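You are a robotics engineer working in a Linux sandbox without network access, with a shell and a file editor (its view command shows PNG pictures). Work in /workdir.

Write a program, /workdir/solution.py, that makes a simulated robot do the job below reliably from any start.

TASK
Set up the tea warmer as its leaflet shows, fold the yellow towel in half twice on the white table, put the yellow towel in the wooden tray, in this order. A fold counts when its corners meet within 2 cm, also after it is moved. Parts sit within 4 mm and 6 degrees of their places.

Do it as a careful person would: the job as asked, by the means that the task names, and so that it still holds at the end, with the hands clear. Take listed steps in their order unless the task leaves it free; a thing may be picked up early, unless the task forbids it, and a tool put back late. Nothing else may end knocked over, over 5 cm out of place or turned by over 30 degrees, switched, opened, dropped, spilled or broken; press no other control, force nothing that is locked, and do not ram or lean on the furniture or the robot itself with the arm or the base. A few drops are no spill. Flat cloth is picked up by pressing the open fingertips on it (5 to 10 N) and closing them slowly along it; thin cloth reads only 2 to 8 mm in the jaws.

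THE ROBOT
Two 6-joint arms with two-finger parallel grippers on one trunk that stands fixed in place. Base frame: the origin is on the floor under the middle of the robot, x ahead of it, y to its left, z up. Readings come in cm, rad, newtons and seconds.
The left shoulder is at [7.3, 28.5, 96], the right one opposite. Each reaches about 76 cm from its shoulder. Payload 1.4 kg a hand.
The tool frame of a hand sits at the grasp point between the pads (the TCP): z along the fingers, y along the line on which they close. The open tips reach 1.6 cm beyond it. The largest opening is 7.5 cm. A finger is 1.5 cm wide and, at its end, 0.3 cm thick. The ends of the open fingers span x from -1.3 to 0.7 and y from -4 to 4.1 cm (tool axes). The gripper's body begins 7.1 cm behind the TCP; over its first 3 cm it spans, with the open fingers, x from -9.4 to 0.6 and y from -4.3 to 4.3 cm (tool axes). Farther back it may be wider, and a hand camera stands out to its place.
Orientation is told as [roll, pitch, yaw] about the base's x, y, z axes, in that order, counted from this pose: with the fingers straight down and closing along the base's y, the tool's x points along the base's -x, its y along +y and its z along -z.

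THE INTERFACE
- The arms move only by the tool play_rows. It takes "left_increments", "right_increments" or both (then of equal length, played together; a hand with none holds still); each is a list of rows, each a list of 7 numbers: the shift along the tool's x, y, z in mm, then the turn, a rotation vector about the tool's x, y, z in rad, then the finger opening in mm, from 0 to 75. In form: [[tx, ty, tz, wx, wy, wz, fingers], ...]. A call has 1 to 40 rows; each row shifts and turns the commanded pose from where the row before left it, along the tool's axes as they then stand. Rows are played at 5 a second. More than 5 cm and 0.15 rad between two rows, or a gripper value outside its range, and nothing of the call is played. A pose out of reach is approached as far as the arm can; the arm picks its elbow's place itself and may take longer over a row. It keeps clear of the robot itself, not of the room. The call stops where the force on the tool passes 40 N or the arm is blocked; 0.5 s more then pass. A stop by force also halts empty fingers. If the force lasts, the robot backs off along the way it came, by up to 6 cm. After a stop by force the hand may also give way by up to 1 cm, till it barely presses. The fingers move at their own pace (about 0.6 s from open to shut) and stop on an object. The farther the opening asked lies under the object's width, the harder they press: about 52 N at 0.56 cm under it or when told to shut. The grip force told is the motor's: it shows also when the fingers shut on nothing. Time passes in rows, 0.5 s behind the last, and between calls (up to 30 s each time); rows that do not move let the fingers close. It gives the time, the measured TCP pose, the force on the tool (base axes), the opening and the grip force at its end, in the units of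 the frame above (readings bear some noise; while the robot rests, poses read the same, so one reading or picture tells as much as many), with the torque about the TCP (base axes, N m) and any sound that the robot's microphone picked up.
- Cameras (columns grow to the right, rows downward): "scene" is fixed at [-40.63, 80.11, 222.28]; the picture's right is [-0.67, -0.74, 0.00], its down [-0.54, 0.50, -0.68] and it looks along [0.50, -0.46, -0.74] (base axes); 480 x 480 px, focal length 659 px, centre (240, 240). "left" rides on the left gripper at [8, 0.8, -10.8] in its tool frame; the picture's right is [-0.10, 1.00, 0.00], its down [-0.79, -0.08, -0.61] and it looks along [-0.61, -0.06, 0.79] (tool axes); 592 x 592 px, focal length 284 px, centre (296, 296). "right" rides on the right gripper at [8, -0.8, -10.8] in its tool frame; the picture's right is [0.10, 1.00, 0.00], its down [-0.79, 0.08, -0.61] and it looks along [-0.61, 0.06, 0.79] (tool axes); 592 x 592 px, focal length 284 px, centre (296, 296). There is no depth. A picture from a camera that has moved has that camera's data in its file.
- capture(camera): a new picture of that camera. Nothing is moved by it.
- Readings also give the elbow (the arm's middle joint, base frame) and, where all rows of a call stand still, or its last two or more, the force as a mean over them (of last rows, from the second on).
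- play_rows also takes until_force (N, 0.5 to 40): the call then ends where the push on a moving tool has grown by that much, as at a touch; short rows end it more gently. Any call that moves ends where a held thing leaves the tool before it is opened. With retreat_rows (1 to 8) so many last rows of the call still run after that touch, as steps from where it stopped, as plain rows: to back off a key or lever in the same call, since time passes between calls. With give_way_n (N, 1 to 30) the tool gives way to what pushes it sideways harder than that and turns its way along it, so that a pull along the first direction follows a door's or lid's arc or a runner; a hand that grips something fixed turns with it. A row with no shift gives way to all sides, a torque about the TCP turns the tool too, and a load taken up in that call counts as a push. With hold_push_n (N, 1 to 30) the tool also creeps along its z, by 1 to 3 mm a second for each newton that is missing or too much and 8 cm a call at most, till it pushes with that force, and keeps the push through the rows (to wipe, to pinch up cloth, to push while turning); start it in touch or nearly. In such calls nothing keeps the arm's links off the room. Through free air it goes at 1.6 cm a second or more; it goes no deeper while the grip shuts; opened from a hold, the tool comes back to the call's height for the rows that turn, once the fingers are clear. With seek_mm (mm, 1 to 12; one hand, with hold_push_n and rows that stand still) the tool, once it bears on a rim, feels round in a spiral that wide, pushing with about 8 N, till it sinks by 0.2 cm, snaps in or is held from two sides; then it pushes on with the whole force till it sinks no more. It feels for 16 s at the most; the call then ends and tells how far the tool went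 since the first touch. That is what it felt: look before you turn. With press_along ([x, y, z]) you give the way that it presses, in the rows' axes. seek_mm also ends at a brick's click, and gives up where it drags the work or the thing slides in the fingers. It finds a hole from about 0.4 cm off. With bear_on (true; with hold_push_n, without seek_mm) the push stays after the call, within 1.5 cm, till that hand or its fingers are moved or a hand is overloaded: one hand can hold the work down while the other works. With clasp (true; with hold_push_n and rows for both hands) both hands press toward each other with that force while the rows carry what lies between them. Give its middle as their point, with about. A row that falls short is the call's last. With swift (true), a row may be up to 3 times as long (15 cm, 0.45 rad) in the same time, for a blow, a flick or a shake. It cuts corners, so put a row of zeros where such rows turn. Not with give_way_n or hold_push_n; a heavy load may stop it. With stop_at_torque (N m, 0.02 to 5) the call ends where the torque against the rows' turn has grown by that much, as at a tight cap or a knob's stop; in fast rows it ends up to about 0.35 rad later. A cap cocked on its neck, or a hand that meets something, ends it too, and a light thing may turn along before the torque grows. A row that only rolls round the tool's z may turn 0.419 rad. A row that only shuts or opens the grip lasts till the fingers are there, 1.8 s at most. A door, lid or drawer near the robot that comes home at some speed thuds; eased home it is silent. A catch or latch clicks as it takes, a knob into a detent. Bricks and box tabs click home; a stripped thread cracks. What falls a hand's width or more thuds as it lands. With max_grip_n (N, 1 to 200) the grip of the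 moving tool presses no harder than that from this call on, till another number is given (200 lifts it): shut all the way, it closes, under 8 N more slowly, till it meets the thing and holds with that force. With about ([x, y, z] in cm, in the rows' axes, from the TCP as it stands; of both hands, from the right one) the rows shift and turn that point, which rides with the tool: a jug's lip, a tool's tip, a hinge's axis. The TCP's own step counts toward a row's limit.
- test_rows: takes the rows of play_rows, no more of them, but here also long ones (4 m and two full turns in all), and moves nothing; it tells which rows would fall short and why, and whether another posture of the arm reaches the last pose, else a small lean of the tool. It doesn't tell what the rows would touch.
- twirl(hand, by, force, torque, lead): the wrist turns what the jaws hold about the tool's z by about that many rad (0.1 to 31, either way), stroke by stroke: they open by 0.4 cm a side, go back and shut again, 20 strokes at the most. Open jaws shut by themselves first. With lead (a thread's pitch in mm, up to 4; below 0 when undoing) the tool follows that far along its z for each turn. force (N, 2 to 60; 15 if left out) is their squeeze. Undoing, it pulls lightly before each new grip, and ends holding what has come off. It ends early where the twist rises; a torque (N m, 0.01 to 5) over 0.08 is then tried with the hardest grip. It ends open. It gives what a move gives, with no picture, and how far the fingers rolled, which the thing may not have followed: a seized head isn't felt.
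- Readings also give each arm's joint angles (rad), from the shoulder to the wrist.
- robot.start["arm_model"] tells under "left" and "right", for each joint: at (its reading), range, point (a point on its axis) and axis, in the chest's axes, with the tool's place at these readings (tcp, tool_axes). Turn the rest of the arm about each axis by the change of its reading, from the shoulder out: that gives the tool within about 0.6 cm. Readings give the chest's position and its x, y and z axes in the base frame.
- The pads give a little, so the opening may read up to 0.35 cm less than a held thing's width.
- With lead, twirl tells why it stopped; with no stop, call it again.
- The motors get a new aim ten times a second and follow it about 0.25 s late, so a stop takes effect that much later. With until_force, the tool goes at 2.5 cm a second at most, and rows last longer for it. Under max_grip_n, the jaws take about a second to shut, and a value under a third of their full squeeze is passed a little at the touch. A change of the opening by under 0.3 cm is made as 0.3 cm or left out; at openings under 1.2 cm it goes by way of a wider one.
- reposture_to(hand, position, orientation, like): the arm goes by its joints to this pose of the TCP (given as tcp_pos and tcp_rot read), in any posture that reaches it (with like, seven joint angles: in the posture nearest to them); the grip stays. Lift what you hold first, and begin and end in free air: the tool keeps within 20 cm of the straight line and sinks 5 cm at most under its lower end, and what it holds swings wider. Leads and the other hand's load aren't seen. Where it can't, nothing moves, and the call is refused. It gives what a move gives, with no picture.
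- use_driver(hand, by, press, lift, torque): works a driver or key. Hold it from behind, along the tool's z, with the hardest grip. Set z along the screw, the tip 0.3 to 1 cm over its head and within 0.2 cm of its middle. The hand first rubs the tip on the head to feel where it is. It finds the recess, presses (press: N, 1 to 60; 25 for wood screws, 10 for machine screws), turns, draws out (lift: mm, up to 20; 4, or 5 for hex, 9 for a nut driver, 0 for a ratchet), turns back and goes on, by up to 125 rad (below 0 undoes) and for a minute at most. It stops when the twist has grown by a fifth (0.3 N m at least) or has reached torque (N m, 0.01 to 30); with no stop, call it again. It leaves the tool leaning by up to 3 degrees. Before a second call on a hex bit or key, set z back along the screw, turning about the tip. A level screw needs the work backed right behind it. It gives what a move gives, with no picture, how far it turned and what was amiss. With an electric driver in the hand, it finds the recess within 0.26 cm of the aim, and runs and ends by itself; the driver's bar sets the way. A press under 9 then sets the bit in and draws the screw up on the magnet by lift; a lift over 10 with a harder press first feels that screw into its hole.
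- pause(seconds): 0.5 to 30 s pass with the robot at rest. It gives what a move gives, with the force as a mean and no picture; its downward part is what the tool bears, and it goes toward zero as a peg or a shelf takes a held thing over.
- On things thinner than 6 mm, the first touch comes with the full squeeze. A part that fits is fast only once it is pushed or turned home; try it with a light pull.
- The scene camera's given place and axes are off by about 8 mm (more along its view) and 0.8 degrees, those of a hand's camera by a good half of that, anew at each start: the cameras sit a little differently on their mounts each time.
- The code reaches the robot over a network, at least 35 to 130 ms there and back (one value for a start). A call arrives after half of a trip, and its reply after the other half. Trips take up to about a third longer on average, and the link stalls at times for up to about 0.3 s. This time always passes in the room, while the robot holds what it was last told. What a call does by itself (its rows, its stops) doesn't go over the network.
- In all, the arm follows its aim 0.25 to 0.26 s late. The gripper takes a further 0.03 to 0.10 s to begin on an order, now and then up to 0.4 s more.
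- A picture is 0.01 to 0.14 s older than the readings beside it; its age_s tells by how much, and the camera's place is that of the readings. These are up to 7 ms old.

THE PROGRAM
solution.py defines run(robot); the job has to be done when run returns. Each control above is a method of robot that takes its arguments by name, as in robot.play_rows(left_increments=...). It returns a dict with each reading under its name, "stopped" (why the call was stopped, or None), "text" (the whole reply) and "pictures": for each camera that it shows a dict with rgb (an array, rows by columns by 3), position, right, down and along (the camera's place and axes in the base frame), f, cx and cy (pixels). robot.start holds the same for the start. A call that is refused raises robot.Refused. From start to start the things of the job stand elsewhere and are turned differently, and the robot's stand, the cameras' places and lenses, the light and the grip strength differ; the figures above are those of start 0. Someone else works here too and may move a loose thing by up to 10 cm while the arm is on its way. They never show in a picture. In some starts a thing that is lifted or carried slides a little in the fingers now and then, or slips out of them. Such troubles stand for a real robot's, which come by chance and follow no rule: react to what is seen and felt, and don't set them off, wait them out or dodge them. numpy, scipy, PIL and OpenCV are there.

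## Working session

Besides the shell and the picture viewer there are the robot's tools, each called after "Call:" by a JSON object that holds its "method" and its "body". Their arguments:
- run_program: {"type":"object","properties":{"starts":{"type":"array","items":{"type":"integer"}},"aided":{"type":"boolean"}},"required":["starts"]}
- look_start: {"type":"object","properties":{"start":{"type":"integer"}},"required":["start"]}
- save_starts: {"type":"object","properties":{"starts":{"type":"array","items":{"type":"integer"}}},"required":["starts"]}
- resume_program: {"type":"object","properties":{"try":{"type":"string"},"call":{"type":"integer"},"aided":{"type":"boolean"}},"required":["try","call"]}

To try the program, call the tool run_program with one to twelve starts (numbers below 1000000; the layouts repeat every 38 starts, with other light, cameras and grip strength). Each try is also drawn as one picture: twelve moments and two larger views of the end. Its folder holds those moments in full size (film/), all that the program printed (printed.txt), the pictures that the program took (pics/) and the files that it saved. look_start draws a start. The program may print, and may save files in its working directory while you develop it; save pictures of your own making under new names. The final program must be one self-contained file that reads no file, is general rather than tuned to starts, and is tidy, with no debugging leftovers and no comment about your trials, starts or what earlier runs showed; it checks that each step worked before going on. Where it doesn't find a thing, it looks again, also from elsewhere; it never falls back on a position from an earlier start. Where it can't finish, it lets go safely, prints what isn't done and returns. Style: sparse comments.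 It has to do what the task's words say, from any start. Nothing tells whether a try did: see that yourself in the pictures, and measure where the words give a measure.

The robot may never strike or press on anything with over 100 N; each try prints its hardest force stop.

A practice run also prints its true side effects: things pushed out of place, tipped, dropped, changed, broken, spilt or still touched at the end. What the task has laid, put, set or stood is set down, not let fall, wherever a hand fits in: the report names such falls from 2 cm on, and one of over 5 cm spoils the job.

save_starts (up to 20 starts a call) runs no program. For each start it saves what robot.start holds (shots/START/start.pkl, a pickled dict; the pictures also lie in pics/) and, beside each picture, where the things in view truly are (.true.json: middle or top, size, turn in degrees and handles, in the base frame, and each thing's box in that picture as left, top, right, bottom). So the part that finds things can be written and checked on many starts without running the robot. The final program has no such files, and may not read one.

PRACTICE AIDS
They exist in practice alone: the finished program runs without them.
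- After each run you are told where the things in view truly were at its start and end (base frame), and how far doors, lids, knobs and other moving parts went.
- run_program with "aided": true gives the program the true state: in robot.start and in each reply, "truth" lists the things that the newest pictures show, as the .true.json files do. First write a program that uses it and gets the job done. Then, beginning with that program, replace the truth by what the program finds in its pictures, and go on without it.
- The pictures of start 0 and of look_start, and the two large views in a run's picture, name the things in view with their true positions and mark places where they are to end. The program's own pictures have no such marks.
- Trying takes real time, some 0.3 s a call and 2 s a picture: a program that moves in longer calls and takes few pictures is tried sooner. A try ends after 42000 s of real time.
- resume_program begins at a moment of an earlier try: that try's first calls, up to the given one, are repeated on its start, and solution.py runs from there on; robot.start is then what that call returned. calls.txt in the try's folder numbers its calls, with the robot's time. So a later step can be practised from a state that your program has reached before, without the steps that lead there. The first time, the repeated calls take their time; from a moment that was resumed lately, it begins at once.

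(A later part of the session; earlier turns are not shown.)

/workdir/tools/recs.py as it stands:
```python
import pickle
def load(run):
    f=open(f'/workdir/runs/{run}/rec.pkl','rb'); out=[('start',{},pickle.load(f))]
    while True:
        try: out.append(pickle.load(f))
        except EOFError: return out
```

```bash
cd /workdir && cat src/f_cloth.py src/e_tea.py
```

```text
# ---------------------------------------------------------------- seeing the towel

MAP_ORIGIN, MAP_STEP, MAP_SHAPE = np.array([15.0, -45.0]), 0.15, (440, 720)


def map_points(cells):
    return MAP_ORIGIN + np.asarray(cells) * MAP_STEP


def disc(radius):
    size = 2 * int(radius / MAP_STEP) + 1
    return cv2.getStructuringElement(cv2.MORPH_ELLIPSE, (size, size))


def morph(mask, operation, radius):
    return cv2.morphologyEx(mask.astype(np.uint8), operation, disc(radius)) > 0


def largest(mask):
    labels = ndimage.label(mask)[0]
    return mask & (labels == np.argmax(np.bincount(labels.ravel(), mask.ravel())))


class Plan:
    """A picture laid on a level plane, rows along x and columns along y, with the towel marked."""

    def __init__(self, view, free, z):
        u, depth = view.project(np.insert(map_points(np.moveaxis(np.indices(MAP_SHAPE), 0, -1)), 2, z, axis=-1))
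        self.seen = (depth > 1) & lookup(free, u, False)
        self.image = cv2.GaussianBlur(cv2.remap(view.image, (u - 0.5).astype(np.float32), None, cv2.INTER_LINEAR), (0, 0), 0.8)
        r, g, b = cv2.split(self.image)
        level = (r + g + b) / 3
        self.seen &= level > 0.2
        yellow, red = (np.where(self.seen, v / (level + 0.05), 1).astype(np.float32) for v in ((r + g) / 2 - b, r - g))
        yellow, red = (v - cv2.erode(cv2.blur(v, (5, 5)), disc(2.2)) for v in (yellow, red))
        other = morph(self.seen & ((red > 0.55 * yellow + 0.08) | (g - r > 0.12 * level)), cv2.MORPH_OPEN, 0.2)
        yellow *= self.seen & ~morph(other, cv2.MORPH_DILATE, 0.4)
        crossings = morph(yellow > 0.36, cv2.MORPH_OPEN, 0.2)
        near = largest(morph(crossings, cv2.MORPH_DILATE, 2.2))
        stripes = morph(near & (yellow > 0.13), cv2.MORPH_OPEN, 0.2)
        self.cloth = largest(morph(morph(stripes, cv2.MORPH_CLOSE, 0.3), cv2.MORPH_CLOSE, 2.5))
        self.yellow = yellow

    def at(self, mask, points):
        cells = np.round((points - MAP_ORIGIN) / MAP_STEP).astype(int)
        return mask[tuple(np.moveaxis(np.clip(cells, 0, np.array(MAP_SHAPE) - 1), -1, 0))]

    def edge(self, point, outward, half=2.0, span=7.0):
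        """How far outward of the point the cloth ends; None where that is hidden."""
        steps = np.arange(-span, span, 0.1)
        lines = point + np.arange(-half, half + 0.1, 0.25)[:, None, None] * outward[::-1] * [1, -1] + steps[:, None] * outward
        cloth, seen = self.at(self.cloth, lines), self.at(self.seen, lines)
        last = len(steps) - 1 - cloth[:, ::-1].argmax(1)
        ends = [steps[j] for i, j in enumerate(last) if j < len(steps) - 6 and seen[i, max(j - 3, 0):j + 6].all()]
        return np.percentile(ends, 70) + 0.05 if len(ends) > 4 else None

    def box(self):
        """Near left, near right, far right and far left corner of the rectangle round the cloth."""
        box = cv2.boxPoints(cv2.minAreaRect(map_points(np.argwhere(self.cloth)).astype(np.float32)))
        return box[[np.argmax(box @ way) for way in ((-1, 1), (-1, -1), (1, -1), (1, 1))]].astype(float)

    def corner(self, corners, i, span=4.0):
        """Corner i of a rough outline as the picture shows it; None where it is hidden."""
        point, axes = corners[i], unit(corners[i] - corners[[i - 1, i - 3]])
        for _ in range(2):
            beyond = [self.edge(point - 2.6 * other, outward, 2.0, span) for outward, other in (axes, axes[::-1])]
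            if None in beyond:
                return None
            point = point + beyond @ axes
        return point


# ---------------------------------------------------------------- the tea warmer

# In the leaflet's order: what a part goes on and how high over that; the gripped width, the fingertips' height on the
# part and their distance from its axis; spare opening, grip force and the hand's best lean.
Step = namedtuple('Step', 'base seat width tip back spare force lean')
STEPS = {
    'tealight': Step('warmer', 0.6, 3.8, 0.65, 0.0, 1.4, 14, 15),
    'grate': Step('warmer', 4.2, 4.64, 0.25, 0.0, 1.2, 35, 15),
    'teapot': Step('warmer', 5.38, 1.2, 5.5, 6.1, 2.0, 200, 28),
    'ginger': Step('teapot', 0.5, 2.14, 0.8, 0.0, 1.4, 10, 18),
    'infuser': Step('teapot', 3.0, 6.4, 5.25, 0.0, 1.1, 20, 15),
    'ball': Step('infuser', 0.15, 3.2, 1.05, 0.0, 1.3, 7, 18),
    'lid': Step('infuser', 5.2, 2.24, 2.5, 0.0, 1.6, 25, 15),
}
CONTENTS = ('ginger', 'ball')
SEARCH_POSES = [(36, -36, 99, 0, 15), (28, -42, 97, -10, 5), (30, -22, 96, 15, 8), (44, -46, 96, -20, 25),
                (27, -58, 96, -25, 5), (44, -22, 96, 20, 25), (24, -28, 95, 0, 0), (28, -6, 95, 30, 8),
                (42, -60, 94, -35, 25), (42, -6, 94, 35, 25)]
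FINGERTIP = np.array([0.65, 0.0, 1.57])
FREE_YAWS = np.arange(-90.0, 91, 10)
QUARTERS = np.array([-90.0, 0, 90])


def grip_pose(origin, step, yaw, lean):
    tip = origin + UP * step.tip - heading(yaw) * (step.back + max(0.15, 0.65 * (1 - lean / 35)))
    return aim(tip - aim(0, yaw, lean)[:3, :3] @ FINGERTIP, yaw, lean)


def upright(p, yaw):
    return pose(p, turn(UP * np.radians(yaw)))


class TeaWarmer:
    def __init__(self, worker):
        self.worker, self.world, self.things, self.arm = worker, worker.world, worker.things, worker.right
        self.warmer = self.things['warmer']
        self.loose = [self.things[name] for name in ('teapot', 'warmer', 'grate', 'lid', 'tealight', 'ball', 'infuser', 'ginger')]
        self.placed, self.riders = [], {}

    # -- finding

    def missing(self):
        return [thing for thing in self.loose if thing.pose is None]

    def search(self, view, thing, needed):
        far = 72 if self.warmer.pose is None else min(72, self.warmer.pose[0, 3] + 13)
        found = self.world.find(view, self.arm, thing, (18, -78), (far, 14), TABLE + 0.3 * (thing.name == 'ball'), needed)
        if found and thing is self.warmer:
            for rider, T in self.riders.items():
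                self.world.put(rider, thing.pose @ T, ON_TABLE)
            self.riders = {}
        return found

    def look(self, *watched):
        """Takes a picture; loose parts that are no longer where they were are searched for anew."""
        view = self.worker.look(self.arm, *watched)
        for thing in self.loose:
            former = thing.pose
            doubtful = thing in view.lost and thing.holder is None and (thing in watched or view.sizes[thing] > 40)
            if doubtful and thing is self.warmer:
                if any(view.met.get(rider, 0) > 0.65 for rider in self.placed):
                    continue
                base = upright(former[:3, 3], wrap(yaw_of(former) + 45, 90) - 45)
                self.riders = {rider: inv(base) @ rider.pose for rider in self.placed if rider.pose is not None}
                for rider in self.riders:
                    rider.pose = None
            urgent = former is None or thing in (*watched, self.warmer)
            if (doubtful or former is None) and not self.search(view, thing, 0.42 if urgent else 0.7) and not urgent:
                thing.pose = former
            if doubtful:
                log('   LOST', thing.name, former[:2, 3], None if thing.pose is None else thing.pose[:2, 3])
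        ball, dish = self.things['ball'], self.things['dish']
        if ball.pose is not None and ball.holder is None and (dish.pose is None or norm((ball.pose - dish.pose)[:2, 3]) < 2):
            dish.pose = pose(np.r_[ball.pose[:2, 3], TABLE])
        return view

    def survey(self, least=0):
        for count, (x, y, z, yaw, lean) in enumerate(SEARCH_POSES * 2):
            if count >= least and not self.missing():
                return
            self.worker.travel(self.arm, aim((x, y, z - 4 * (count >= len(SEARCH_POSES))), yaw, lean))
            self.look()
        if self.missing():
            raise Failed('cannot find the ' + ', '.join(thing.name for thing in self.missing()))

    def study(self, thing, yaws):
        """Close views that settle how a part is turned."""
        for yaw in yaws:
            self.survey()
            self.worker.travel(self.arm, self.worker.viewpoint(self.arm, thing.pose[:3, 3] + 5 * UP, 22 if thing is self.warmer else 26, yaw))
            view = self.look(thing)
            if thing.pose is not None:
                others = [T for T in self.world.turns(view, self.arm, thing) if abs(wrap(yaw_of(T) - yaw_of(thing.pose), thing.symmetry)) > 3]
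                if others:
                    self.world.best_of(view, self.arm, thing, others, keep=True)
                log('   study', thing.name, round(yaw_of(thing.pose), 1), [round(yaw_of(T), 1) for T in others])

    # -- planning

    def goal(self, thing):
        """The part's seat, as near to the warmer's axis as its play there allows."""
        step = STEPS[thing.name]
        base = self.things[step.base].pose[:3, 3]
        return base + np.clip(self.warmer.pose[:3, 3] - base, -0.1, 0.1) * [1, 1, 0] + UP * step.seat

    def offset(self, thing):
        """From its place: x, y, z, turn and tilt."""
        turned = wrap(yaw_of(thing.place) - yaw_of(self.warmer.pose), 90) if thing.symmetry else 0.0
        return np.r_[thing.place[:3, 3] - self.goal(thing), turned, tilt_of(thing.place)]

    def merits(self, thing, at, yaws, lean, spare, skip):
        """How good each yaw of the hand is for holding the part there; negative where it would touch or not reach."""
        arm, step = self.arm, STEPS[thing.name]
        poses = [grip_pose(at, step, yaw, lean) for yaw in yaws]
        room = np.minimum(arm.room(poses), arm.room([raised(T, 5) for T in poses]) + 0.03)
        clear = np.min([self.world.clearance([raised(T, h) for T in poses], step.width + spare, skip) for h in (0, 2, 4)], axis=0)
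        return (1 + np.minimum(clear, 1.5) + 8 * np.minimum(clear - 0.5, 0) + 4 * np.minimum(room, 0.2) - 20 * (room < 0.03)
                - abs(yaws - arm.bearing(at) / 2) / 150 - abs(lean - step.lean) / 60 + 3 * np.minimum(arm.body_room(poses) - 1, 0))

    def grips(self, thing):
        """Merit, yaw and lean of the ways to pick the part, best first."""
        step, own = STEPS[thing.name], yaw_of(thing.pose)
        yaws = {'grate': wrap(own + 45, 90) + QUARTERS, 'teapot': wrap(np.array([own + 180]))}.get(thing.name, FREE_YAWS)
        leans = range(20, 41, 5) if step.back else range(-10, 46, 5)
        return sorted(((merit, yaw, lean) for lean in leans for yaw, merit in
                       zip(yaws, self.merits(thing, thing.pose[:3, 3], yaws, lean, step.spare, [thing]))), reverse=True)

    def access(self, pot, yaw):
        """The merit of picking the worst placed of the remaining parts once the pot stands on the warmer."""
        actual, pot.pose = pot.pose, upright(self.goal(pot), yaw)
        near = [thing for thing in self.loose if thing not in (pot, self.warmer) and norm((thing.pose - pot.pose)[:2, 3]) < 18]
        merit = min([self.grips(thing)[0][0] for thing in near] + [2.5])
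        pot.pose = actual
        return merit

    def plan(self, thing):
        """Chooses the hand's yaw for picking, its yaw for placing and its lean."""
        step, base_yaw, own_yaw = STEPS[thing.name], yaw_of(self.warmer.pose), yaw_of(thing.pose)
        at = self.goal(thing) + UP * 4 * (thing.name in CONTENTS)
        plans, known, access = [], {}, {}
        for merit, yaw, lean in self.grips(thing)[:50]:
            yaws = wrap(yaw + base_yaw - own_yaw, 90) + QUARTERS if thing.symmetry else FREE_YAWS
            if (lean, round(yaws[0])) not in known:
                known[lean, round(yaws[0])] = self.merits(thing, at, yaws, lean, 0.6, [thing, self.warmer, *self.placed])
            total = np.minimum(merit, known[lean, round(yaws[0])])
            total += (total > 0) * (merit + known[lean, round(yaws[0])] - abs(yaws - yaw) / 300)
            for i in np.flatnonzero(total > 0) if step.back else ():
                if i not in access:
                    access[i] = self.access(thing, yaws[i] + 180)
                total[i] += 3 * max(access[i], 0) + 0.4 * (yaws[i] > 0)
            plans.append((total.max(), yaw, yaws[total.argmax()], lean))
        for merit, yaw, place_yaw, lean in sorted(plans, reverse=True):
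            log('   plan', thing.name, round(merit, 2), np.array([yaw, place_yaw, lean]), access or '')
            if merit > 0 and self.worker.reaches(self.arm, grip_pose(thing.pose[:3, 3], step, yaw, lean)):
                return yaw, place_yaw, lean
        raise Failed('no room to grip the ' + thing.name)

    # -- handling

    def pick(self, thing, yaw, lean):
        """Grips and lifts the part; false if it has moved away or was missed."""
        worker, arm, step = self.worker, self.arm, STEPS[thing.name]
        planned = thing.pose
        arm.opening = min(7.5, step.width + step.spare)

        def target(height):
            turned = wrap(yaw_of(thing.pose) - yaw_of(planned)) if thing.symmetry else 0
            return raised(grip_pose(thing.pose[:3, 3], step, yaw + turned, lean), height)

        worker.travel(arm, arm.within_reach([target(6)])[0])
        for height in (2.5, 0.9, 0.0, None):
            self.look(thing)
            if self.missing() or norm((thing.pose - planned)[:3, 3]) > 1.0 or height is None and arm.pose[2, 3] > target(0.6)[2, 3]:
                worker.lift(arm, 4)
                return False
            if height is not None:
                worker.move(arm, target(height), 1.0)
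            if not height:
                worker.settle(arm, target(0), 0.25)
        log('   at grip', gap(arm.pose, target(0))[:3])
        worker.jaws(arm, 0, 0, 0, max_grip_n=step.force)
        log('   gripped', arm.width)
        if abs(arm.width - step.width + 0.1) > 0.45:
            worker.jaws(arm, min(7.5, step.width + step.spare))
            worker.lift(arm, 4)
            return False
        arm.held, arm.thing = arm.width, thing
        self.world.put(thing, thing.pose, (0.03, 0.1, 0.03, 0.005, 0.005, 0.005), arm)
        thing.pose = shifted(thing.pose, [0, -apply(thing.pose, (step.back, 0, step.tip))[1], 0])
        self.look(thing)
        arm.load, arm.load_at = 0.35 * (thing.name == 'teapot'), apply(thing.pose, 4 * UP)
        up = arm.within_reach([raised(arm.pose, 2.0)])[0]
        for _ in range(3 if arm.load else 1):
            worker.move(arm, up, 0.6)
        return True

    def hand_for(self, thing, yaw, height):
        """The tool pose that holds the part level, that high over its place."""
        place, tool = thing.place, self.arm.pose
        level = turn(np.cross(place[:3, 2], UP)) if thing.name not in CONTENTS else np.eye(3)
        swing = yaw - hand_yaw(tool)
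        if thing.symmetry:
            swing += wrap(yaw_of(self.warmer.pose) - yaw_of(place) - swing, 90)
        R = turn(UP * np.radians(swing)) @ level @ tool[:3, :3]
        return pose(self.goal(thing) + UP * height - R @ thing.pose[:3, 3], R)

    def watch(self, thing):
        """Looks at the held part and at what it goes on."""
        self.look(thing, self.things[STEPS[thing.name].base])
        if self.warmer.pose is None:
            raise Moved
        return self.offset(thing)

    def align(self, thing, yaw, height):
        self.worker.move(self.arm, self.hand_for(thing, yaw, height + 0.7), 1.0)
        for _ in range(5):
            offset = self.watch(thing)
            log('   hover', offset)
            fine = 0.25 if thing.name in CONTENTS else 0.1
            if norm(offset[:2]) < fine and abs(offset[3]) < 0.8 and offset[2] < height + 0.25:
                return
            self.worker.settle(self.arm, self.hand_for(thing, yaw, height), 0.8 * fine, 0.25, 3)

    def put_down(self, thing, yaw):
        worker, arm, step = self.worker, self.arm, STEPS[thing.name]
        entry = max(0.0, self.things[step.base].height - step.seat)
        opening = min(7.5, step.width + 0.6)
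        self.look(thing)
        self.survey()
        worker.travel(arm, arm.within_reach([self.hand_for(thing, yaw, entry + 2)])[0])
        self.watch(thing)
        for _ in range(4):
            hover = 0.8 if thing.name == 'tealight' else entry + 0.4
            self.align(thing, yaw, hover)
            heights = np.arange(0, 7, 0.1)
            seated = self.hand_for(thing, yaw, 0)
            room = self.world.clearance([raised(seated, h) for h in heights], opening, [thing], fingers=FINGER[::3])
            drop = max(heights[room < (0.25 if thing.name in CONTENTS else 0.08)] + 0.1, default=0.0)
            for height in np.linspace(drop or -0.1, hover, int((hover - drop) / 2) + 2)[-2::-1]:
                stopped = worker.move(arm, self.hand_for(thing, yaw, height), 0.3, until_force=7)
                if stopped:
                    break
            offset = self.watch(thing)
            if (drop + 0.4 if drop else 0.2) < offset[2] < drop + 1.0:
                worker.move(arm, self.hand_for(thing, yaw, drop + 0.15 if drop else -0.15), 0.2, until_force=7)
                offset = self.watch(thing)
            log('   down', offset, 'drop', drop, stopped)
            if offset[2] < drop + (0.6 if drop else 0.22) and (drop or norm(offset[:2]) < 0.22):
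                break
        rest = upright(np.r_[thing.place[:2, 3], self.goal(thing)[2]], yaw_of(thing.place))
        worker.jaws(arm, opening, opening)
        arm.load = 0.0
        self.world.put(thing, rest, (0.2, 0.2, 0.2, 0.03, 0.03, 0.02))
        if thing.name in CONTENTS:
            worker.jaws(arm, opening, 1.5)
            thing.pose = None
        self.loose.remove(thing)
        self.placed.append(thing)
        worker.lift(arm, max(entry - drop, 0) + 4, 1.0)

    def deliver(self, thing, yaw):
        for _ in range(3):
            try:
                return self.put_down(thing, yaw)
            except Moved:
                log('! warmer moved')
        raise Failed('cannot keep track of the warmer')

    def sits(self, thing):
        for yaw in (None, 0, -30):
            if yaw is not None:
                self.survey()
                self.worker.travel(self.arm, self.worker.viewpoint(self.arm, thing.pose[:3, 3] + UP * thing.height, 18, yaw))
            if self.look(thing).met.get(thing, 0) > 0.55 and not self.missing():
                offset = self.offset(thing)
                log('   PLACED', thing.name, offset)
                across = 0.28 if thing.name == 'teapot' else 0.5  # the other parts are centred by their seats
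                return norm(offset[:2]) < across and abs(offset[2]) < 0.35 and abs(offset[3]) < 4 and offset[4] < 4.5
            log('! unseen', thing.name)
        thing.pose = None
        return False

    def place(self, thing):
        for _ in range(6):
            self.survey()
            if thing.name == 'teapot':
                self.study(thing, (0,))
                self.survey()
            yaw, place_yaw, lean = self.plan(thing)
            try:
                if not self.pick(thing, yaw, lean):
                    continue
                self.deliver(thing, place_yaw)
            except Slipped:
                log('   SLIPPED', thing.name)
                self.arm.held, self.arm.thing, self.arm.load, thing.pose, thing.holder = None, None, 0.0, None, None
                self.worker.lift(self.arm, 6)
                continue
            if thing.name in CONTENTS:
                if self.sits(self.things[STEPS[thing.name].base]):
                    return
                raise Failed('the %s has shifted' % STEPS[thing.name].base)
            if self.sits(thing):
                return
            log('! not seated', thing.name)
            self.placed.remove(thing)
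            self.loose.append(thing)
        raise Failed('the %s is not in its place' % thing.name)

    def set_up(self):
        self.survey(3)
        self.study(self.warmer, (-30, 30))
        for name in STEPS:
            log('== step', name)
            self.place(self.things[name])
            log_truth(self.worker.robot, self.worker)
```

```bash
cd /workdir && cat dev/rec.py tools/sum.sh tools/tc.py tools/pm.py; ls runs | tail -20; ls runs/030_start18 runs/030_start18/pics | head -80
```

```text
# ======== development wrapper ========
import pickle, time, traceback
np.set_printoptions(precision=2, suppress=True, linewidth=220)
_LOG = open('dev.txt', 'w', buffering=1)
def log(*a): print(*a, file=_LOG)
def _strip(r):
    r = dict(r)
    if 'pictures' in r: r['pictures'] = {c: {k: v for k, v in p.items() if k != 'rgb'} for c, p in r['pictures'].items()}
    return r
class Rec:
    def __init__(s, robot):
        s.r = robot; s.start = robot.start; s.Refused = robot.Refused; s.n = 0; s.truth = {}
        s.f = open('rec.pkl', 'wb'); pickle.dump(robot.start, s.f); s.note(robot.start)
    def note(s, r):
        s.seen = [t['name'] for t in r.get('truth') or []]
        for t in r.get('truth') or []: s.truth[t['name']] = t
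    def __getattr__(s, name):
        def call(**k):
            t = time.time(); s.n += 1
            r = getattr(s.r, name)(**k); s.note(r)
            pickle.dump((name, k, _strip(r)), s.f); s.f.flush()
            if name == 'play_rows':
                o = {a: b for a, b in k.items() if 'incre' not in a and a != 'press_along'}
                for h in ('left', 'right'):
                    if h + '_increments' in k:
                        log(f'  #{s.n} t{r["clock"]:.0f} {h[0]} n{len(k[h+"_increments"])}', np.array(r[h + '_tcp_pos']), np.degrees(r[h + '_tcp_rot']).round(0), 'F', r[h + '_force'], 'w', r[h + '_width'], r[h + '_finger_force'], o or '', (r['stopped'] or (r['text'].split('arm can: ')[1] if 'arm can: ' in r['text'] else ''))[:75], r.get('sound') or '', f'{time.time()-t:.1f}s')
            else: log(f'  #{s.n}', name, k, f'{time.time()-t:.1f}s')
            return r
        return call
_NAMES={'green tea warmer':'warmer','tealight':'tealight','cross grate':'grate','green teapot':'teapot','ginger piece':'ginger','steel infuser':'infuser','blooming tea ball':'ball','green teapot lid':'lid'}
def _overlay(view):
    im = view.rgb[:400].copy()
    for th, E in view.edges_before.items():
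        if th.pose is None: continue
        T = th.place; u, n, a = image_normals(view, apply(T, E[:, :3]), E[:, 3:6] @ T[:3, :3].T)
        e, b = edge_offsets(view.image, u, n, E[:, 6:], np.full(len(E), 3.)); ok = (b > .04) & (abs(e) < .6 + 1.5 * np.hypot(.35, .025 * norm(a, axis=1)))
        for q, k in zip(u, ok): cv2.circle(im, (int(q[0]), int(q[1])), 1, (0, 0, 255) if k else (255, 0, 0), -1)
    return im
def debug_look(worker, arm, view):
    log('     met', ' '.join(f'{t.name[:5]}:{m:.2f}/{len(view.edges.get(t, []))}' for t, m in view.met.items()), 'lost' if view.lost else '', [t.name for t in view.lost] or '')
    cv2.imwrite(f'ov_{worker.robot.n:03d}.jpg', _overlay(view)[..., ::-1], [1, 88])
def log_truth(robot, worker):
    T = {_NAMES[n]: t for n, t in robot.truth.items() if n in _NAMES}
    if 'warmer' in T:
        w = np.array(T['warmer']['centre']); out = []
        for n, z in dict(tealight=-1.1, grate=2.3, teapot=7.3, ginger=4.2, infuser=8.9, ball=7.6, lid=13.0).items():
            if n in T:
                d = np.array(T[n]['centre']) - w - [0, 0, z] - (.18 * heading(T[n]['yaw']) if n == 'teapot' else 0)
                if norm(d[:2]) < 5: out.append(f"{n[:5]}:{d[0]:.1f},{d[1]:.1f},{d[2]:.1f}" + (f" y{wrap(T[n]['yaw'] - T['warmer']['yaw'], 90):.0f}" if n in ('grate', 'teapot') else '') + (f" t{T[n]['tilt']}" if T[n]['tilt'] else ''))
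        log('TRUTH', ' | '.join(out))
def save_state(worker, name='state.pkl'):
    keys = ('errors', 'mount', 'white', 'opening', 'held')
    pickle.dump(dict(n=worker.robot.n, start={k: v for k, v in worker.robot.start.items() if k != 'pictures'}, cov=worker.world.cov, corners=getattr(worker, 'corners', None), arms=[{k: getattr(a, k) for k in keys} for a in worker.arms], things={n: t.pose for n, t in worker.things.items()}), open(name, 'wb'))
    log('STATE', name, 'call', worker.robot.n)
def load_state(robot, path):
    import base64, zlib; S = pickle.loads(zlib.decompress(base64.b64decode(path))); now = robot.start; robot.start = S['start']
    worker = Worker(robot); worker.world.cov = S['cov']; worker.corners = S.get('corners')
    for a, d in zip(worker.arms, S['arms']):
        a.__dict__.update(d)
        if a.side + '_tcp_pos' in now: a.read(now)
    for n, T in S['things'].items(): worker.things[n].pose = T
    robot.start = dict(S['start'], **now); robot.n = S['n']
    return worker
#!/bin/sh
# summary of the newest run (or of the run number given)
cd /workdir/runs; n=${1:-$(ls | tail -1 | cut -d_ -f1)}
for d in ${n}_*; do echo "## $d calls $(grep -c '^  #' $d/dev.txt) pics $(grep -c 'capture' $d/dev.txt)"; grep -E "^STATE|^== |SLIPPED|LOST|Error|Failed|^TRUTH|^RESULT|^!" $d/dev.txt | awk '/^== /{st=$3;next} /^TRUTH/{t=$0;next} {print st": "substr($0,1,170)} END{print t}'; done
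"""tc.py run lo hi: true towel corners at each picture, with the fingertips"""
import sys; sys.path.insert(0,'/workdir/tools')
import numpy as np
from recs import load
from scipy.spatial.transform import Rotation as Rot
np.set_printoptions(precision=1, suppress=True, linewidth=220)
run=sys.argv[1]; R=load(run); lo,hi=int(sys.argv[2]),int(sys.argv[3])
first=[int(l.split()[0][1:]) for l in open(f'/workdir/runs/{run}/dev.txt') if l.startswith('  #')][0]
tips={}; last=None
for i,(n,k,r) in enumerate(R):
    i+=first-1
    for h in ('left','right'):
        if h+'_tcp_pos' in r: tips[h]=np.array(r[h+'_tcp_pos'])+Rot.from_euler('xyz',r[h+'_tcp_rot']).apply(np.diag([-1,1,-1])@[.65,0,1.57])
    t=[t for t in r.get('truth') or [] if 'towel' in t['name']]
    if t and n=='capture' and lo<=i<=hi:
        s=' '.join(str(np.array(c)) for c in t[0]['own_corners'])
        if s!=last: print(i,'L',tips['left'],'R',tips['right'],'|',s,t[0]['top_z'])
        last=s
"""pm.py cols w crop(x0,y0,x1,y1|full) run:call,call ... -> view/m.png (pictures by call number)"""
import sys,glob,cv2,numpy as np,pickle
sys.path.insert(0,'/workdir/tools')
from recs import load
cols,w=int(sys.argv[1]),int(sys.argv[2]); crop=None if sys.argv[3]=='full' else list(map(int,sys.argv[3].split(',')))
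ims=[]; cv2.imwrite('/workdir/view/m.png',np.zeros((8,8,3),np.uint8))
for a in sys.argv[4:]:
    run,sel=a.split(':'); run=glob.glob(f'/workdir/runs/{run}*')[0] if '_' not in run else '/workdir/runs/'+run
    L=[l.split() for l in open(run+'/dev.txt') if l.startswith('  #') and ' capture ' in l]
    files=sorted(glob.glob(run+'/pics/*.png'))[-len(L):]; by={int(l[0][1:]):f for l,f in zip(L,files)}; ks=sorted(by)
    for s in sel.split(','):
        if s[0]=='p': fs=[(s,glob.glob(f'{run}/plan_{int(s[1:]):03d}.jpg')[0])]
        elif '-' in s[1:]: lo,hi=s.rstrip('lrs').split('-'); fs=[(k,by[k]) for k in ks if int(lo)<=k<=int(hi) and (s[-1].isdigit() or by[k].split('_')[-1][0]==s[-1])]
        else: k=ks[int(s)] if s[0]=='-' else min(ks,key=lambda k:abs(k-int(s)+.1)); fs=[(k,by[k])]
        for k,f in fs:
            im=cv2.imread(f); h=w if not crop else w*(crop[3]-crop[1])//(crop[2]-crop[0])
            if crop and s[0]!='p' and 'scene' not in f: im=im[crop[1]:crop[3],crop[0]:crop[2]]
            if 'scene' in f: im=im[100:480,0:380]
            sc=min(w/im.shape[1],h/im.shape[0]); im=cv2.resize(im,None,fx=sc,fy=sc,interpolation=cv2.INTER_AREA if sc<1 else cv2.INTER_CUBIC)
            o=np.zeros((h,w,3),np.uint8); o[:im.shape[0],:im.shape[1]]=im[:h,:w]
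            cv2.putText(o,f'{run.split("/")[-1].replace("_start","/")} #{k}{f.split("_")[-1][0] if s[0]!="p" else ""}',(3,13),0,.45,(0,0,255),1,16); ims.append(o)
ims+=[ims[0]*0]*(-len(ims)%cols)
cv2.imwrite('/workdir/view/m.png',np.vstack([np.hstack(ims[i:i+cols]) for i in range(0,len(ims),cols)]))
024_start12
024_start2
025_start12
025_start2
026_start12
026_start2
027_start12
027_start2
028_start13
028_start15
028_start3
028_start31
029_start22
029_start25
029_start33
029_start4
030_start1
030_start18
030_start2
030_start9
runs/030_start18:
calls.txt
dev.txt
film
film.png
ov_004.jpg
ov_006.jpg
ov_008.jpg
ov_010.jpg
ov_012.jpg
ov_015.jpg
ov_017.jpg
ov_019.jpg
ov_021.jpg
ov_023.jpg
ov_025.jpg
ov_027.jpg
ov_029.jpg
ov_038.jpg
ov_046.jpg
ov_047.jpg
ov_049.jpg
ov_050.jpg
ov_062.jpg
ov_064.jpg
ov_077.jpg
ov_086.jpg
ov_088.jpg
ov_097.jpg
ov_105.jpg
pics
plan_019.jpg
plan_021.jpg
plan_023.jpg
plan_025.jpg
plan_027.jpg
plan_029.jpg
plan_038.jpg
plan_046.jpg
plan_047.jpg
plan_049.jpg
plan_050.jpg
plan_062.jpg
plan_064.jpg
plan_077.jpg
plan_086.jpg
plan_088.jpg
plan_097.jpg
plan_105.jpg
printed.txt
rec.pkl
solution.py
state.pkl
state1.pkl
state2.pkl

runs/030_start18/pics:
000_left.json
000_left.png
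000_right.json
000_right.png
000_scene.json
000_scene.png
001_left.json
001_left.png
005_right.json
005_right.png
008_right.json
008_right.png
010_right.json
010_right.png
013_right.json
013_right.png
015_right.json
015_right.png
020_left.json
020_left.png
022_left.json
022_left.png
025_left.json
```

```bash
cd /workdir && grep -v "^  #\|met " runs/030_start18/dev.txt | sed -n 1,60p | cut -c1-220; python tools/tc.py 030_start18 28 66; python tools/pm.py 6 300 full 030_start18:30-64
```

```text
   mount left [  8.57   0.74 -11.12] 0.9711538461538461
   travel left [27. 40. 99.] 0 height 99.0 miss [0.26 0.2  0.1 ]
   travel right [ 36. -36.  99.] 0 height 99.0 miss [ 0.11  0.08 -0.07]
   mount right [  7.64  -0.93 -10.7 ] 0.9711538461538461
     cand teapot [ 50.2 -29.4  74. ] 0.98 0.41
     cand teapot [ 49.8 -50.2  74. ] 0.87 0.93
     cand warmer [ 53.  -28.2  74. ] 0.99 0.96
     cand lid [ 45.8 -62.6  74. ] 0.94 1.0
     cand tealight [ 36.6 -33.   74. ] 0.93 1.0
     cand ball [ 35.8 -24.2  74.3] 0.63 1.0
     cand infuser [ 51.  -40.2  74. ] 0.96 0.84
     cand ginger [ 37. -61.  74.] 0.85 1.0
   travel right [ 28. -42.  97.] -10 height 99.8 miss [-0.04 -0.11  0.05]
   travel right [ 30. -22.  96.] 15 height 96.2 miss [-0.12  0.11 -0.32]
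     wide infuser 0.16 1.0
     wide warmer 0.06 0.97
     wide tealight 0.06 1.0
     wide ball 0.36 0.35
     cand grate [ 36.2 -43.4  74. ] 0.61 0.99
   travel right [ 42. -14.  98.] 25 height 98.0 miss [0.12 0.03 0.17]
   travel right [34. -8. 96.] -15 height 96.8 miss [-0.11 -0.    0.15]
     wide teapot 0.26 0.86
     wide ball 0.29 1.0
   travel right [ 27. -40.  99.] 0 height 99.0 miss [-0.05 -0.21  0.12]
   travel left [ 38.2  -16.1  102.98] -45 height 103.0 miss [ 0.18 -0.31 -0.37]
     wide ball 0.37 1.0
   travel left [ 43.06 -20.32  98.45] -45 height 103.1 miss [-0.04  0.04  0.92]
   travel left [ 42.  28. 101.] 0 height 101.0 miss [-0.13 -0.11 -0.24]
     cand tray [52.8 28.2 74. ] 0.76 1.0
   travel left [44. 16. 98.] -25 height 101.0 miss [ 0.15  0.14 -0.22]
   travel left [38.  2. 98.] -30 height 98.0 miss [ 0.16 -0.08  0.02]
   travel left [38. 34. 96.] 25 height 98.0 miss [-0.1   0.1  -0.15]
   travel left [35.91 -1.91 98.48] 0 height 98.5 miss [-0.06  0.03  0.06]
TOWEL survey mine [ 35.2  15.9  35.9 -20.3  66.2 -20.5  65.5  15.8] true [ 35.4  16.2  74.2  36.6 -20.   74.3  66.7 -19.9  74.1  65.5  16.4  74.1] top 74.3 open 1.0
STATE state.pkl call 27
   travel left [37.19 12.7  81.57] -90 height 98.3 miss [-0.21  0.   -0.1 ]
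   edge [35.19 13.51] 0.049999999999975134
RESULT pinch left 35 roll 1.3 1.3 touch [ 0.1 -0.1  0.3] moved [ 1.6 -0.1  0. ] width 0.22
   travel right [ 37.89 -17.16  81.57] 90 height 99.0 miss [ 0.16 -0.05 -0.35]
     wide ball 0.12 1.0
     wide warmer 0.0 0.0
   edge [ 35.88 -19.05] -1.0300000000000211
RESULT pinch right 43 roll -1.3 -1.6 touch [0.  0.  0.2] moved [1.7 0.1 0.1] width 0.2
TOWEL pinched mine [ 35.2  15.9  35.9 -20.3  66.2 -20.5  65.5  15.8] true [ 38.3  16.1  74.1  39.  -17.   76.5  65.7 -20.2  74.1  65.   16.1  74.1] top 76.5 open 0.96
   widths 0.22 0.2
   far corner [50.34 15.1 ] [50.29 14.7 ]
     wide warmer 0.0 0.76
   far corner [ 51.06 -21.25] [ 52.2  -23.35]
TOWEL mid mine [ 20.1  15.1  20.7 -21.   52.2 -23.4  50.3  14.7] true [ 36.2  15.3  83.6  37.1 -17.6  86.   51.5 -21.3  74.1  50.4  15.   74.1] top 86.0 open 0.62
RESULT plan [0, 40]
   widths 0.22 0.2
   far corner [50.29 14.7 ] [50.09 14.71]
   far corner [ 52.2  -23.35] [ 52.17 -22.7 ]
TOWEL mid mine [ 20.1  15.1  20.7 -21.   52.2 -22.7  50.1  14.7] true [ 42.1  13.9  77.7  44.7 -18.8  80.   51.5 -21.3  74.1  50.2  15.   74.1] top 80.0 open 0.51
   widths 0.22 0.2
RESULT landed [ 0.4 -0.7  1.1] [0.1 0.6 1. ]
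   travel right [ 27. -40.  99.] 0 height 99.0 miss [-0.13  0.37 -0.05]
   travel left [38.67 -3.49 90.42] 0 height 90.4 miss [-0.12 -0.02 -0.25]
TOWEL survey mine [ 38.4  12.9  38.5 -24.   53.  -23.2  50.4  13. ] true [ 43.9  11.9  74.5  52.3 -20.5  76.4  52.9 -22.5  74.1  50.4  13.6  74.1] top 76.4 open 0.49
RESULT fold1 # 62 0-3 [-6.5 -1.7  0.4] 1-2 [-0.6  2.   2.3] top 76.4 open 0.49
29 L [37.7 13.2 79.9] R [ 27.8 -40.   97.1] | [35.4 16.2 74.2] [ 36.6 -20.   74.3] [ 66.7 -19.9  74.1] [65.5 16.4 74.1] 74.3
36 L [38.7 12.6 74.2] R [ 27.8 -40.   97.1] | [38.3 16.1 74.1] [ 36.5 -19.8  74.3] [ 66.5 -19.6  74.1] [64.8 16.7 74.1] 75.4
44 L [38.7 12.6 74.2] R [ 39.  -18.2  74. ] | [38.3 16.1 74.1] [ 39.  -17.   76.5] [ 65.7 -20.2  74.1] [65.  16.1 74.1] 76.5
46 L [36.5 12.  83.9] R [ 36.9 -18.9  83.6] | [36.2 15.3 83.6] [ 37.1 -17.6  86. ] [ 51.5 -21.3  74.1] [50.4 15.  74.1] 86.0
49 L [42.5 10.7 78.1] R [ 44.5 -19.5  77.8] | [42.1 13.9 77.7] [ 44.7 -18.8  80. ] [ 51.5 -21.3  74.1] [50.2 15.  74.1] 80.0
52 L [45.3 11.  75.3] R [ 47.7 -19.3  75.1] | [44.9 14.1 74.9] [ 47.9 -18.6  77.3] [ 52.2 -21.2  74.1] [50.1 15.  74.1] 77.3
55 L [44.4 13.  75. ] R [ 48.  -21.2  75.1] | [43.7 12.  74.5] [ 49.  -20.8  77.6] [ 52.5 -22.6  74.1] [50.4 13.6 74.1] 77.6
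58 L [46.7 13.1 79.6] R [ 50.6 -21.3  79.7] | [43.9 11.9 74.5] [ 52.3 -20.5  76.4] [ 52.9 -22.5  74.1] [50.4 13.6 74.1] 76.4
```

View /workdir/view/m.png

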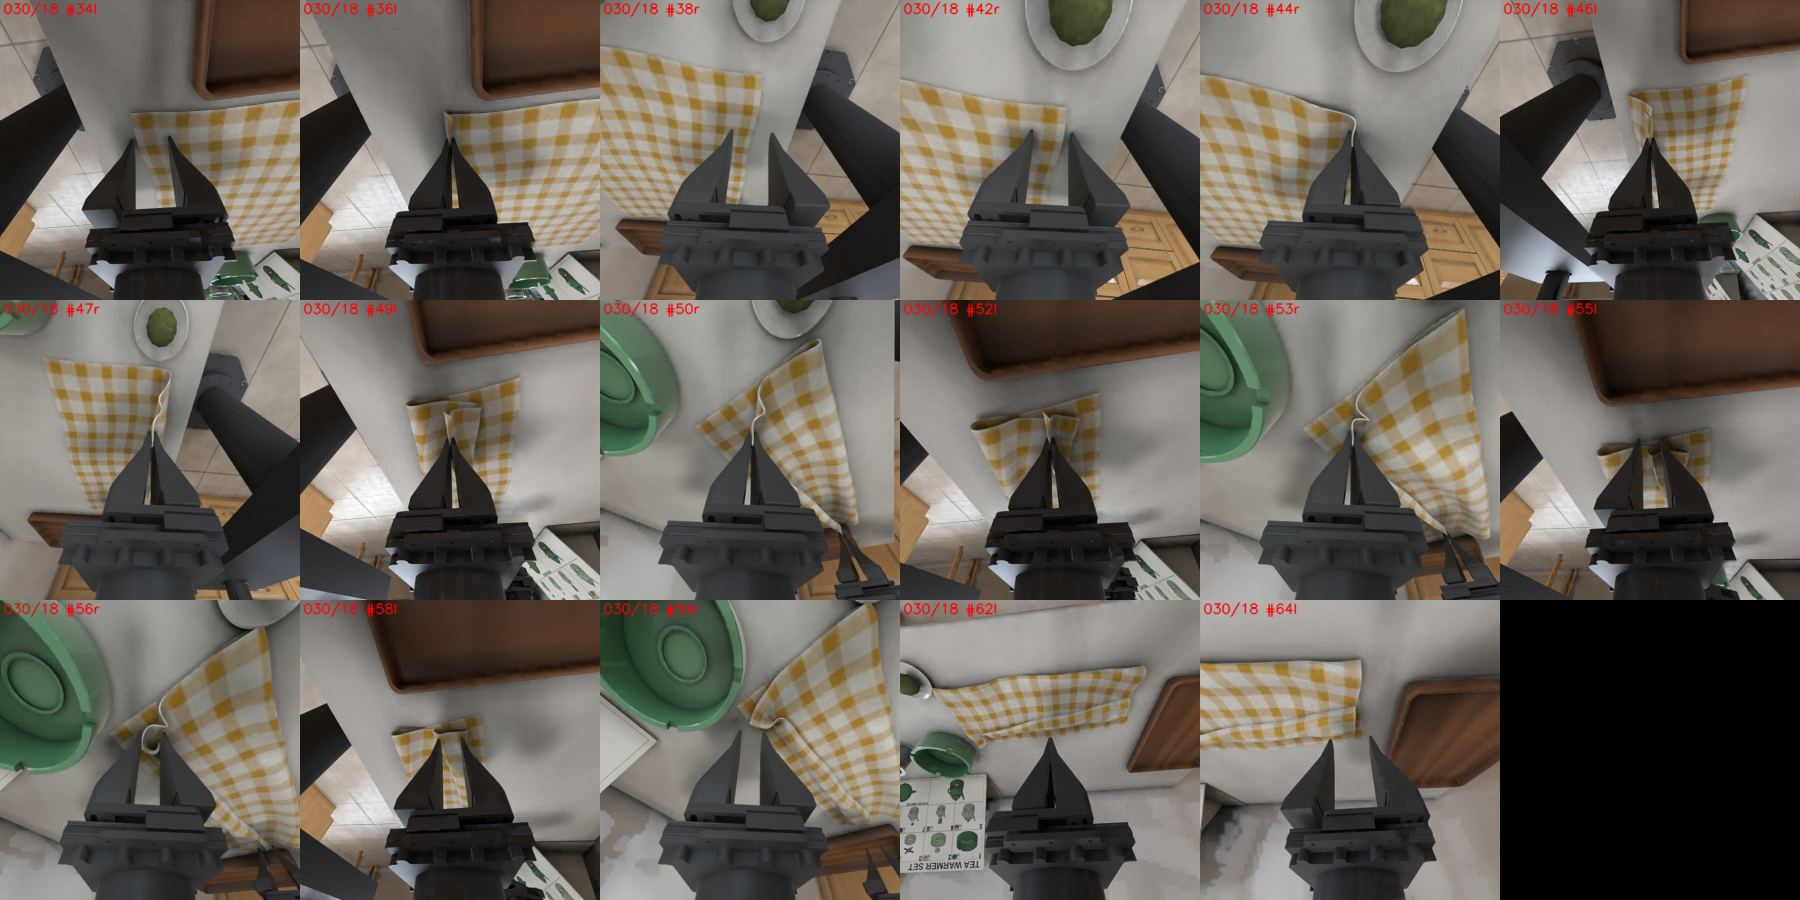

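```bash
cd /workdir && for f in x7 x8 x9; do echo "## $f"; cat dev/$f.py | cut -c1-200; done; python - <<'E'
import sys; sys.path.insert(0,'tools')
from recs import load
R=load('030_start1')
for n,k,r in R[::-1]:
    t=[t for t in r.get('truth') or [] if 'towel' in t['name']]
    if t: print(t[0]); break
E
grep STATE runs/02[89]*/dev.txt runs/030*/dev.txt | grep state1; grep "RESULT fold1" runs/02[89]*/dev.txt runs/030*/dev.txt | cut -c1-120
```

```text
## x7
V = [(3, 2.6, 6, 0, 0), (3, 3.6, 6, 0, 0), (4.5, 3.5, 6, 0, 0), (4.5, 5.2, 6, 0, 0), (2, 2.6, 6, 0, 0), (3, 3.6, 6, -11, 0), (3, 3.6, 9, 0, 0), (3, 3.6, 3, 0, 0), (4.5, 3.5, 6, -11, 0), (3, 3.6, 6, 0,
def run(robot):
    robot = Rec(robot)
    try:
        lab = Lab(robot, load_state(robot, STATE)); w = lab.w; L, R = lab.L, lab.R
        e = np.array([32.0, 13.]); out = np.array([-1., 0])
        for i, (op, inset, f, lean, sh) in enumerate(V):
            e[1] = (14, 9, 4)[i % 3]
            e = lab.pinch2(L, e, out, inset, op, f, lean, sh); T = L.pose
            st = w.move(L, raised(T, 4), 1.0); robot.capture(camera='left')
            log('RESULT', robot.n, (op, inset, f, lean, sh), lab.info, 'lifted', L.width, st or '', 'top', robot.truth['yellow towel']['top_z'])
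            w.move(L, shifted(T, [1.5, 0, .5]), 1.0); w.jaws(L, 1, 2, 3, 3); w.move(L, shifted(T, [1.5, 0, 5]), 1.5)
    except Exception:
        log(traceback.format_exc()); print(traceback.format_exc()[-150:])
## x8
def run(robot):
    robot = Rec(robot)
    try:
        w = quick_start(robot); t = Towel(w); t.find(); t.survey(); save_state(w)
        t.first_fold(); t.survey(.4); result(t, 'fold1'); save_state(w, 'state1.pkl')
        t.second_fold(); t.survey(.8); result(t, 'fold2'); save_state(w, 'state2.pkl')
    except Exception:
        log(traceback.format_exc()); print(traceback.format_exc()[-100:])
## x9
def trial(t, arm, e, out, opening, outer, mode, force, lean, roll, layers=1):
    w = t.worker; yaw = wrap(bearing_of(out) + 90 + arm.sign * 30, 180) - arm.sign * 30
    arm.opening = opening
    w.travel(arm, tip_pose(on_table(e - out * 2.5, 5), yaw, lean)); p = t.see(arm); d = p.edge(e, out)
    e = e + out * (d or 0)
    s = np.sign(aim(0, yaw)[:2, 1] @ out)   # roll > 0: outer finger higher
    at = tip_pose(on_table(e - out * (outer + opening / 2)), yaw, lean, roll * s)
    w.move(arm, raised(at, 1.8), 2.0); w.settle(arm, raised(at, 0.9), 0.2, 0.3, 2)
    down = lambda: dict(hold_push_n=force, press_along=(-arm.pose[2, :3]).tolist())
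    w.play({arm: [[0] * 6 + [10 * opening]] * 6}, **down()); t0 = tip_of(arm); F = arm.force[2]; r0 = np.degrees(arm.pose[2, 1]) * s
    debug_picture(t, arm); n0 = w.robot.n
    ws = [*np.linspace(opening, 0, int(3 * opening))[1:], 0, 0]
    if mode == 'plain': w.jaws(arm, *ws)
    else:
        for _ in range(3):
            if not w.jaws(arm, *ws, **down()): break
            ws = [*np.linspace(arm.width, 0, int(3 * arm.width) + 2)[1:], 0, 0]
    w1 = arm.width; debug_picture(t, arm); here = arm.pose
    w.move(arm, shifted(here, np.r_[out * 1.5, 2.5]), 1.5)
    log('RESULT', arm.side[0], n0, f'op {opening} out {outer} {mode} F {force}/{F:.0f} lean {lean} roll {roll}/{r0:.1f} z {t0[2]-74:.1f} e {e.round(0)} w {w1} {arm.width}')
    if arm.width > .05:
        w.move(arm, shifted(here, np.r_[out * (opening / 2 - .2), 0.3]), 1.5)
    w.jaws(arm, 1, 2, 2); w.move(arm, shifted(arm.pose, np.r_[out * .5, 3]), 1.5)
    if arm.width > .05 and w1 > .05:
        # iron the edge flat
        arm.opening = 0.0
        w.move(arm, tip_pose(on_table(e - out * (opening + 2), 3), yaw, lean), 3); w.move(arm, tip_pose(on_table(e - out * (opening + 2), .45), yaw, lean), 2)
        w.move(arm, tip_pose(on_table(e + out * 1, .45), yaw, lean), 2); w.lift(arm, 3)
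def run(robot):
    robot = Rec(robot)
    try:
        w = quick_start(robot); t = Towel(w); t.find(); t.survey(); save_state(w)
        C = t.corners; fw = unit(C[2] + C[3] - C[0] - C[1]); rng = np.random.default_rng(which(robot))
        V = list(product((3, 4, 5), (0.8,), ('plain', 'hold'), (6, 10), (0, -11), (-2.5, 2.5))); order = rng.permutation(len(V))
        places = [(w.left, 0, 1, 3), (w.left, 0, 1, 17), (w.left, 0, 1, 10), (w.right, 1, 0, 5), (w.right, 1, 0, 17), (w.right, 1, 0, 10)]
        last = None
        for k, i in enumerate(order[:30]):
            arm, a, b, d = places[k % 6]
            if last is not None and last is not arm: w.park(last)
            last = arm
            e = C[a] + unit(C[b] - C[a]) * d
            trial(t, arm, e, fw * (1 if a == 3 else -1), *V[i])
    except Exception:
        log(traceback.format_exc()); print(traceback.format_exc()[-100:])
{'name': 'yellow towel', 'centre': [43.1, 33.8, 75.1], 'corners': [[50.5, 42.5, 76.1], [36.0, 41.3, 75.9], [36.6, 23.5, 75.2], [51.3, 24.1, 74.7]], 'top_z': 77.9, 'own_corners': [[48.8, 24.5, 75.1], [51.2, 25.8, 75.7], [51.3, 24.1, 74.7], [49.2, 28.8, 76.6]], 'lies_open': 0.28}
runs/028_start13/dev.txt:STATE state1.pkl call 61
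runs/028_start15/dev.txt:STATE state1.pkl call 61
runs/028_start3/dev.txt:STATE state1.pkl call 61
runs/028_start31/dev.txt:STATE state1.pkl call 61
runs/029_start22/dev.txt:STATE state1.pkl call 62
runs/029_start25/dev.txt:STATE state1.pkl call 61
runs/029_start33/dev.txt:STATE state1.pkl call 61
runs/029_start4/dev.txt:STATE state1.pkl call 67
runs/030_start1/dev.txt:STATE state1.pkl call 61
runs/030_start18/dev.txt:STATE state1.pkl call 62
runs/030_start2/dev.txt:STATE state1.pkl call 63
runs/030_start9/dev.txt:STATE state1.pkl call 61
runs/028_start13/dev.txt:RESULT fold1 # 61 0-3 [-0.6 -0.1  1.1] 1-2 [-2.   0.6  1.6] top 75.8 open 0.54
runs/028_start15/dev.txt:RESULT fold1 # 61 0-3 [ 0.  -1.   1.1] 1-2 [-2.5  1.2  1. ] top 76.1 open 0.53
runs/028_start3/dev.txt:RESULT fold1 # 61 0-3 [-1.   0.   0.1] 1-2 [-2.9  0.8  1.5] top 75.7 open 0.55
runs/028_start31/dev.txt:RESULT fold1 # 61 0-3 [-0.7 -0.3  1.1] 1-2 [-2.8  0.4  1.6] top 75.8 open 0.54
runs/029_start22/dev.txt:RESULT fold1 # 62 0-3 [ 0.8 -0.2  0. ] 1-2 [-0.8  0.6  1.7] top 75.8 open 0.52
runs/029_start25/dev.txt:RESULT fold1 # 61 0-3 [ 0.  -0.3  1.5] 1-2 [-1.3  0.7  1.6] top 75.8 open 0.53
runs/029_start33/dev.txt:RESULT fold1 # 61 0-3 [0.3 0.  1. ] 1-2 [-1.1  0.7  1.7] top 75.8 open 0.52
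runs/029_start4/dev.txt:RESULT fold1 # 67 0-3 [ 1.6 -1.   0. ] 1-2 [-0.6  0.4  1.6] top 76.0 open 0.51
runs/030_start1/dev.txt:RESULT fold1 # 61 0-3 [ 1.6 -0.7  1. ] 1-2 [-1.1  0.3  1.6] top 75.8 open 0.52
runs/030_start18/dev.txt:RESULT fold1 # 62 0-3 [-6.5 -1.7  0.4] 1-2 [-0.6  2.   2.3] top 76.4 open 0.49
runs/030_start2/dev.txt:RESULT fold1 # 63 0-3 [ 1.1 -0.4  1.1] 1-2 [-0.6  0.8  1.9] top 76.0 open 0.51
runs/030_start9/dev.txt:RESULT fold1 # 61 0-3 [ 0.8 -1.   1.3] 1-2 [-2.1  0.3  1.6] top 76.3 open 0.52
```

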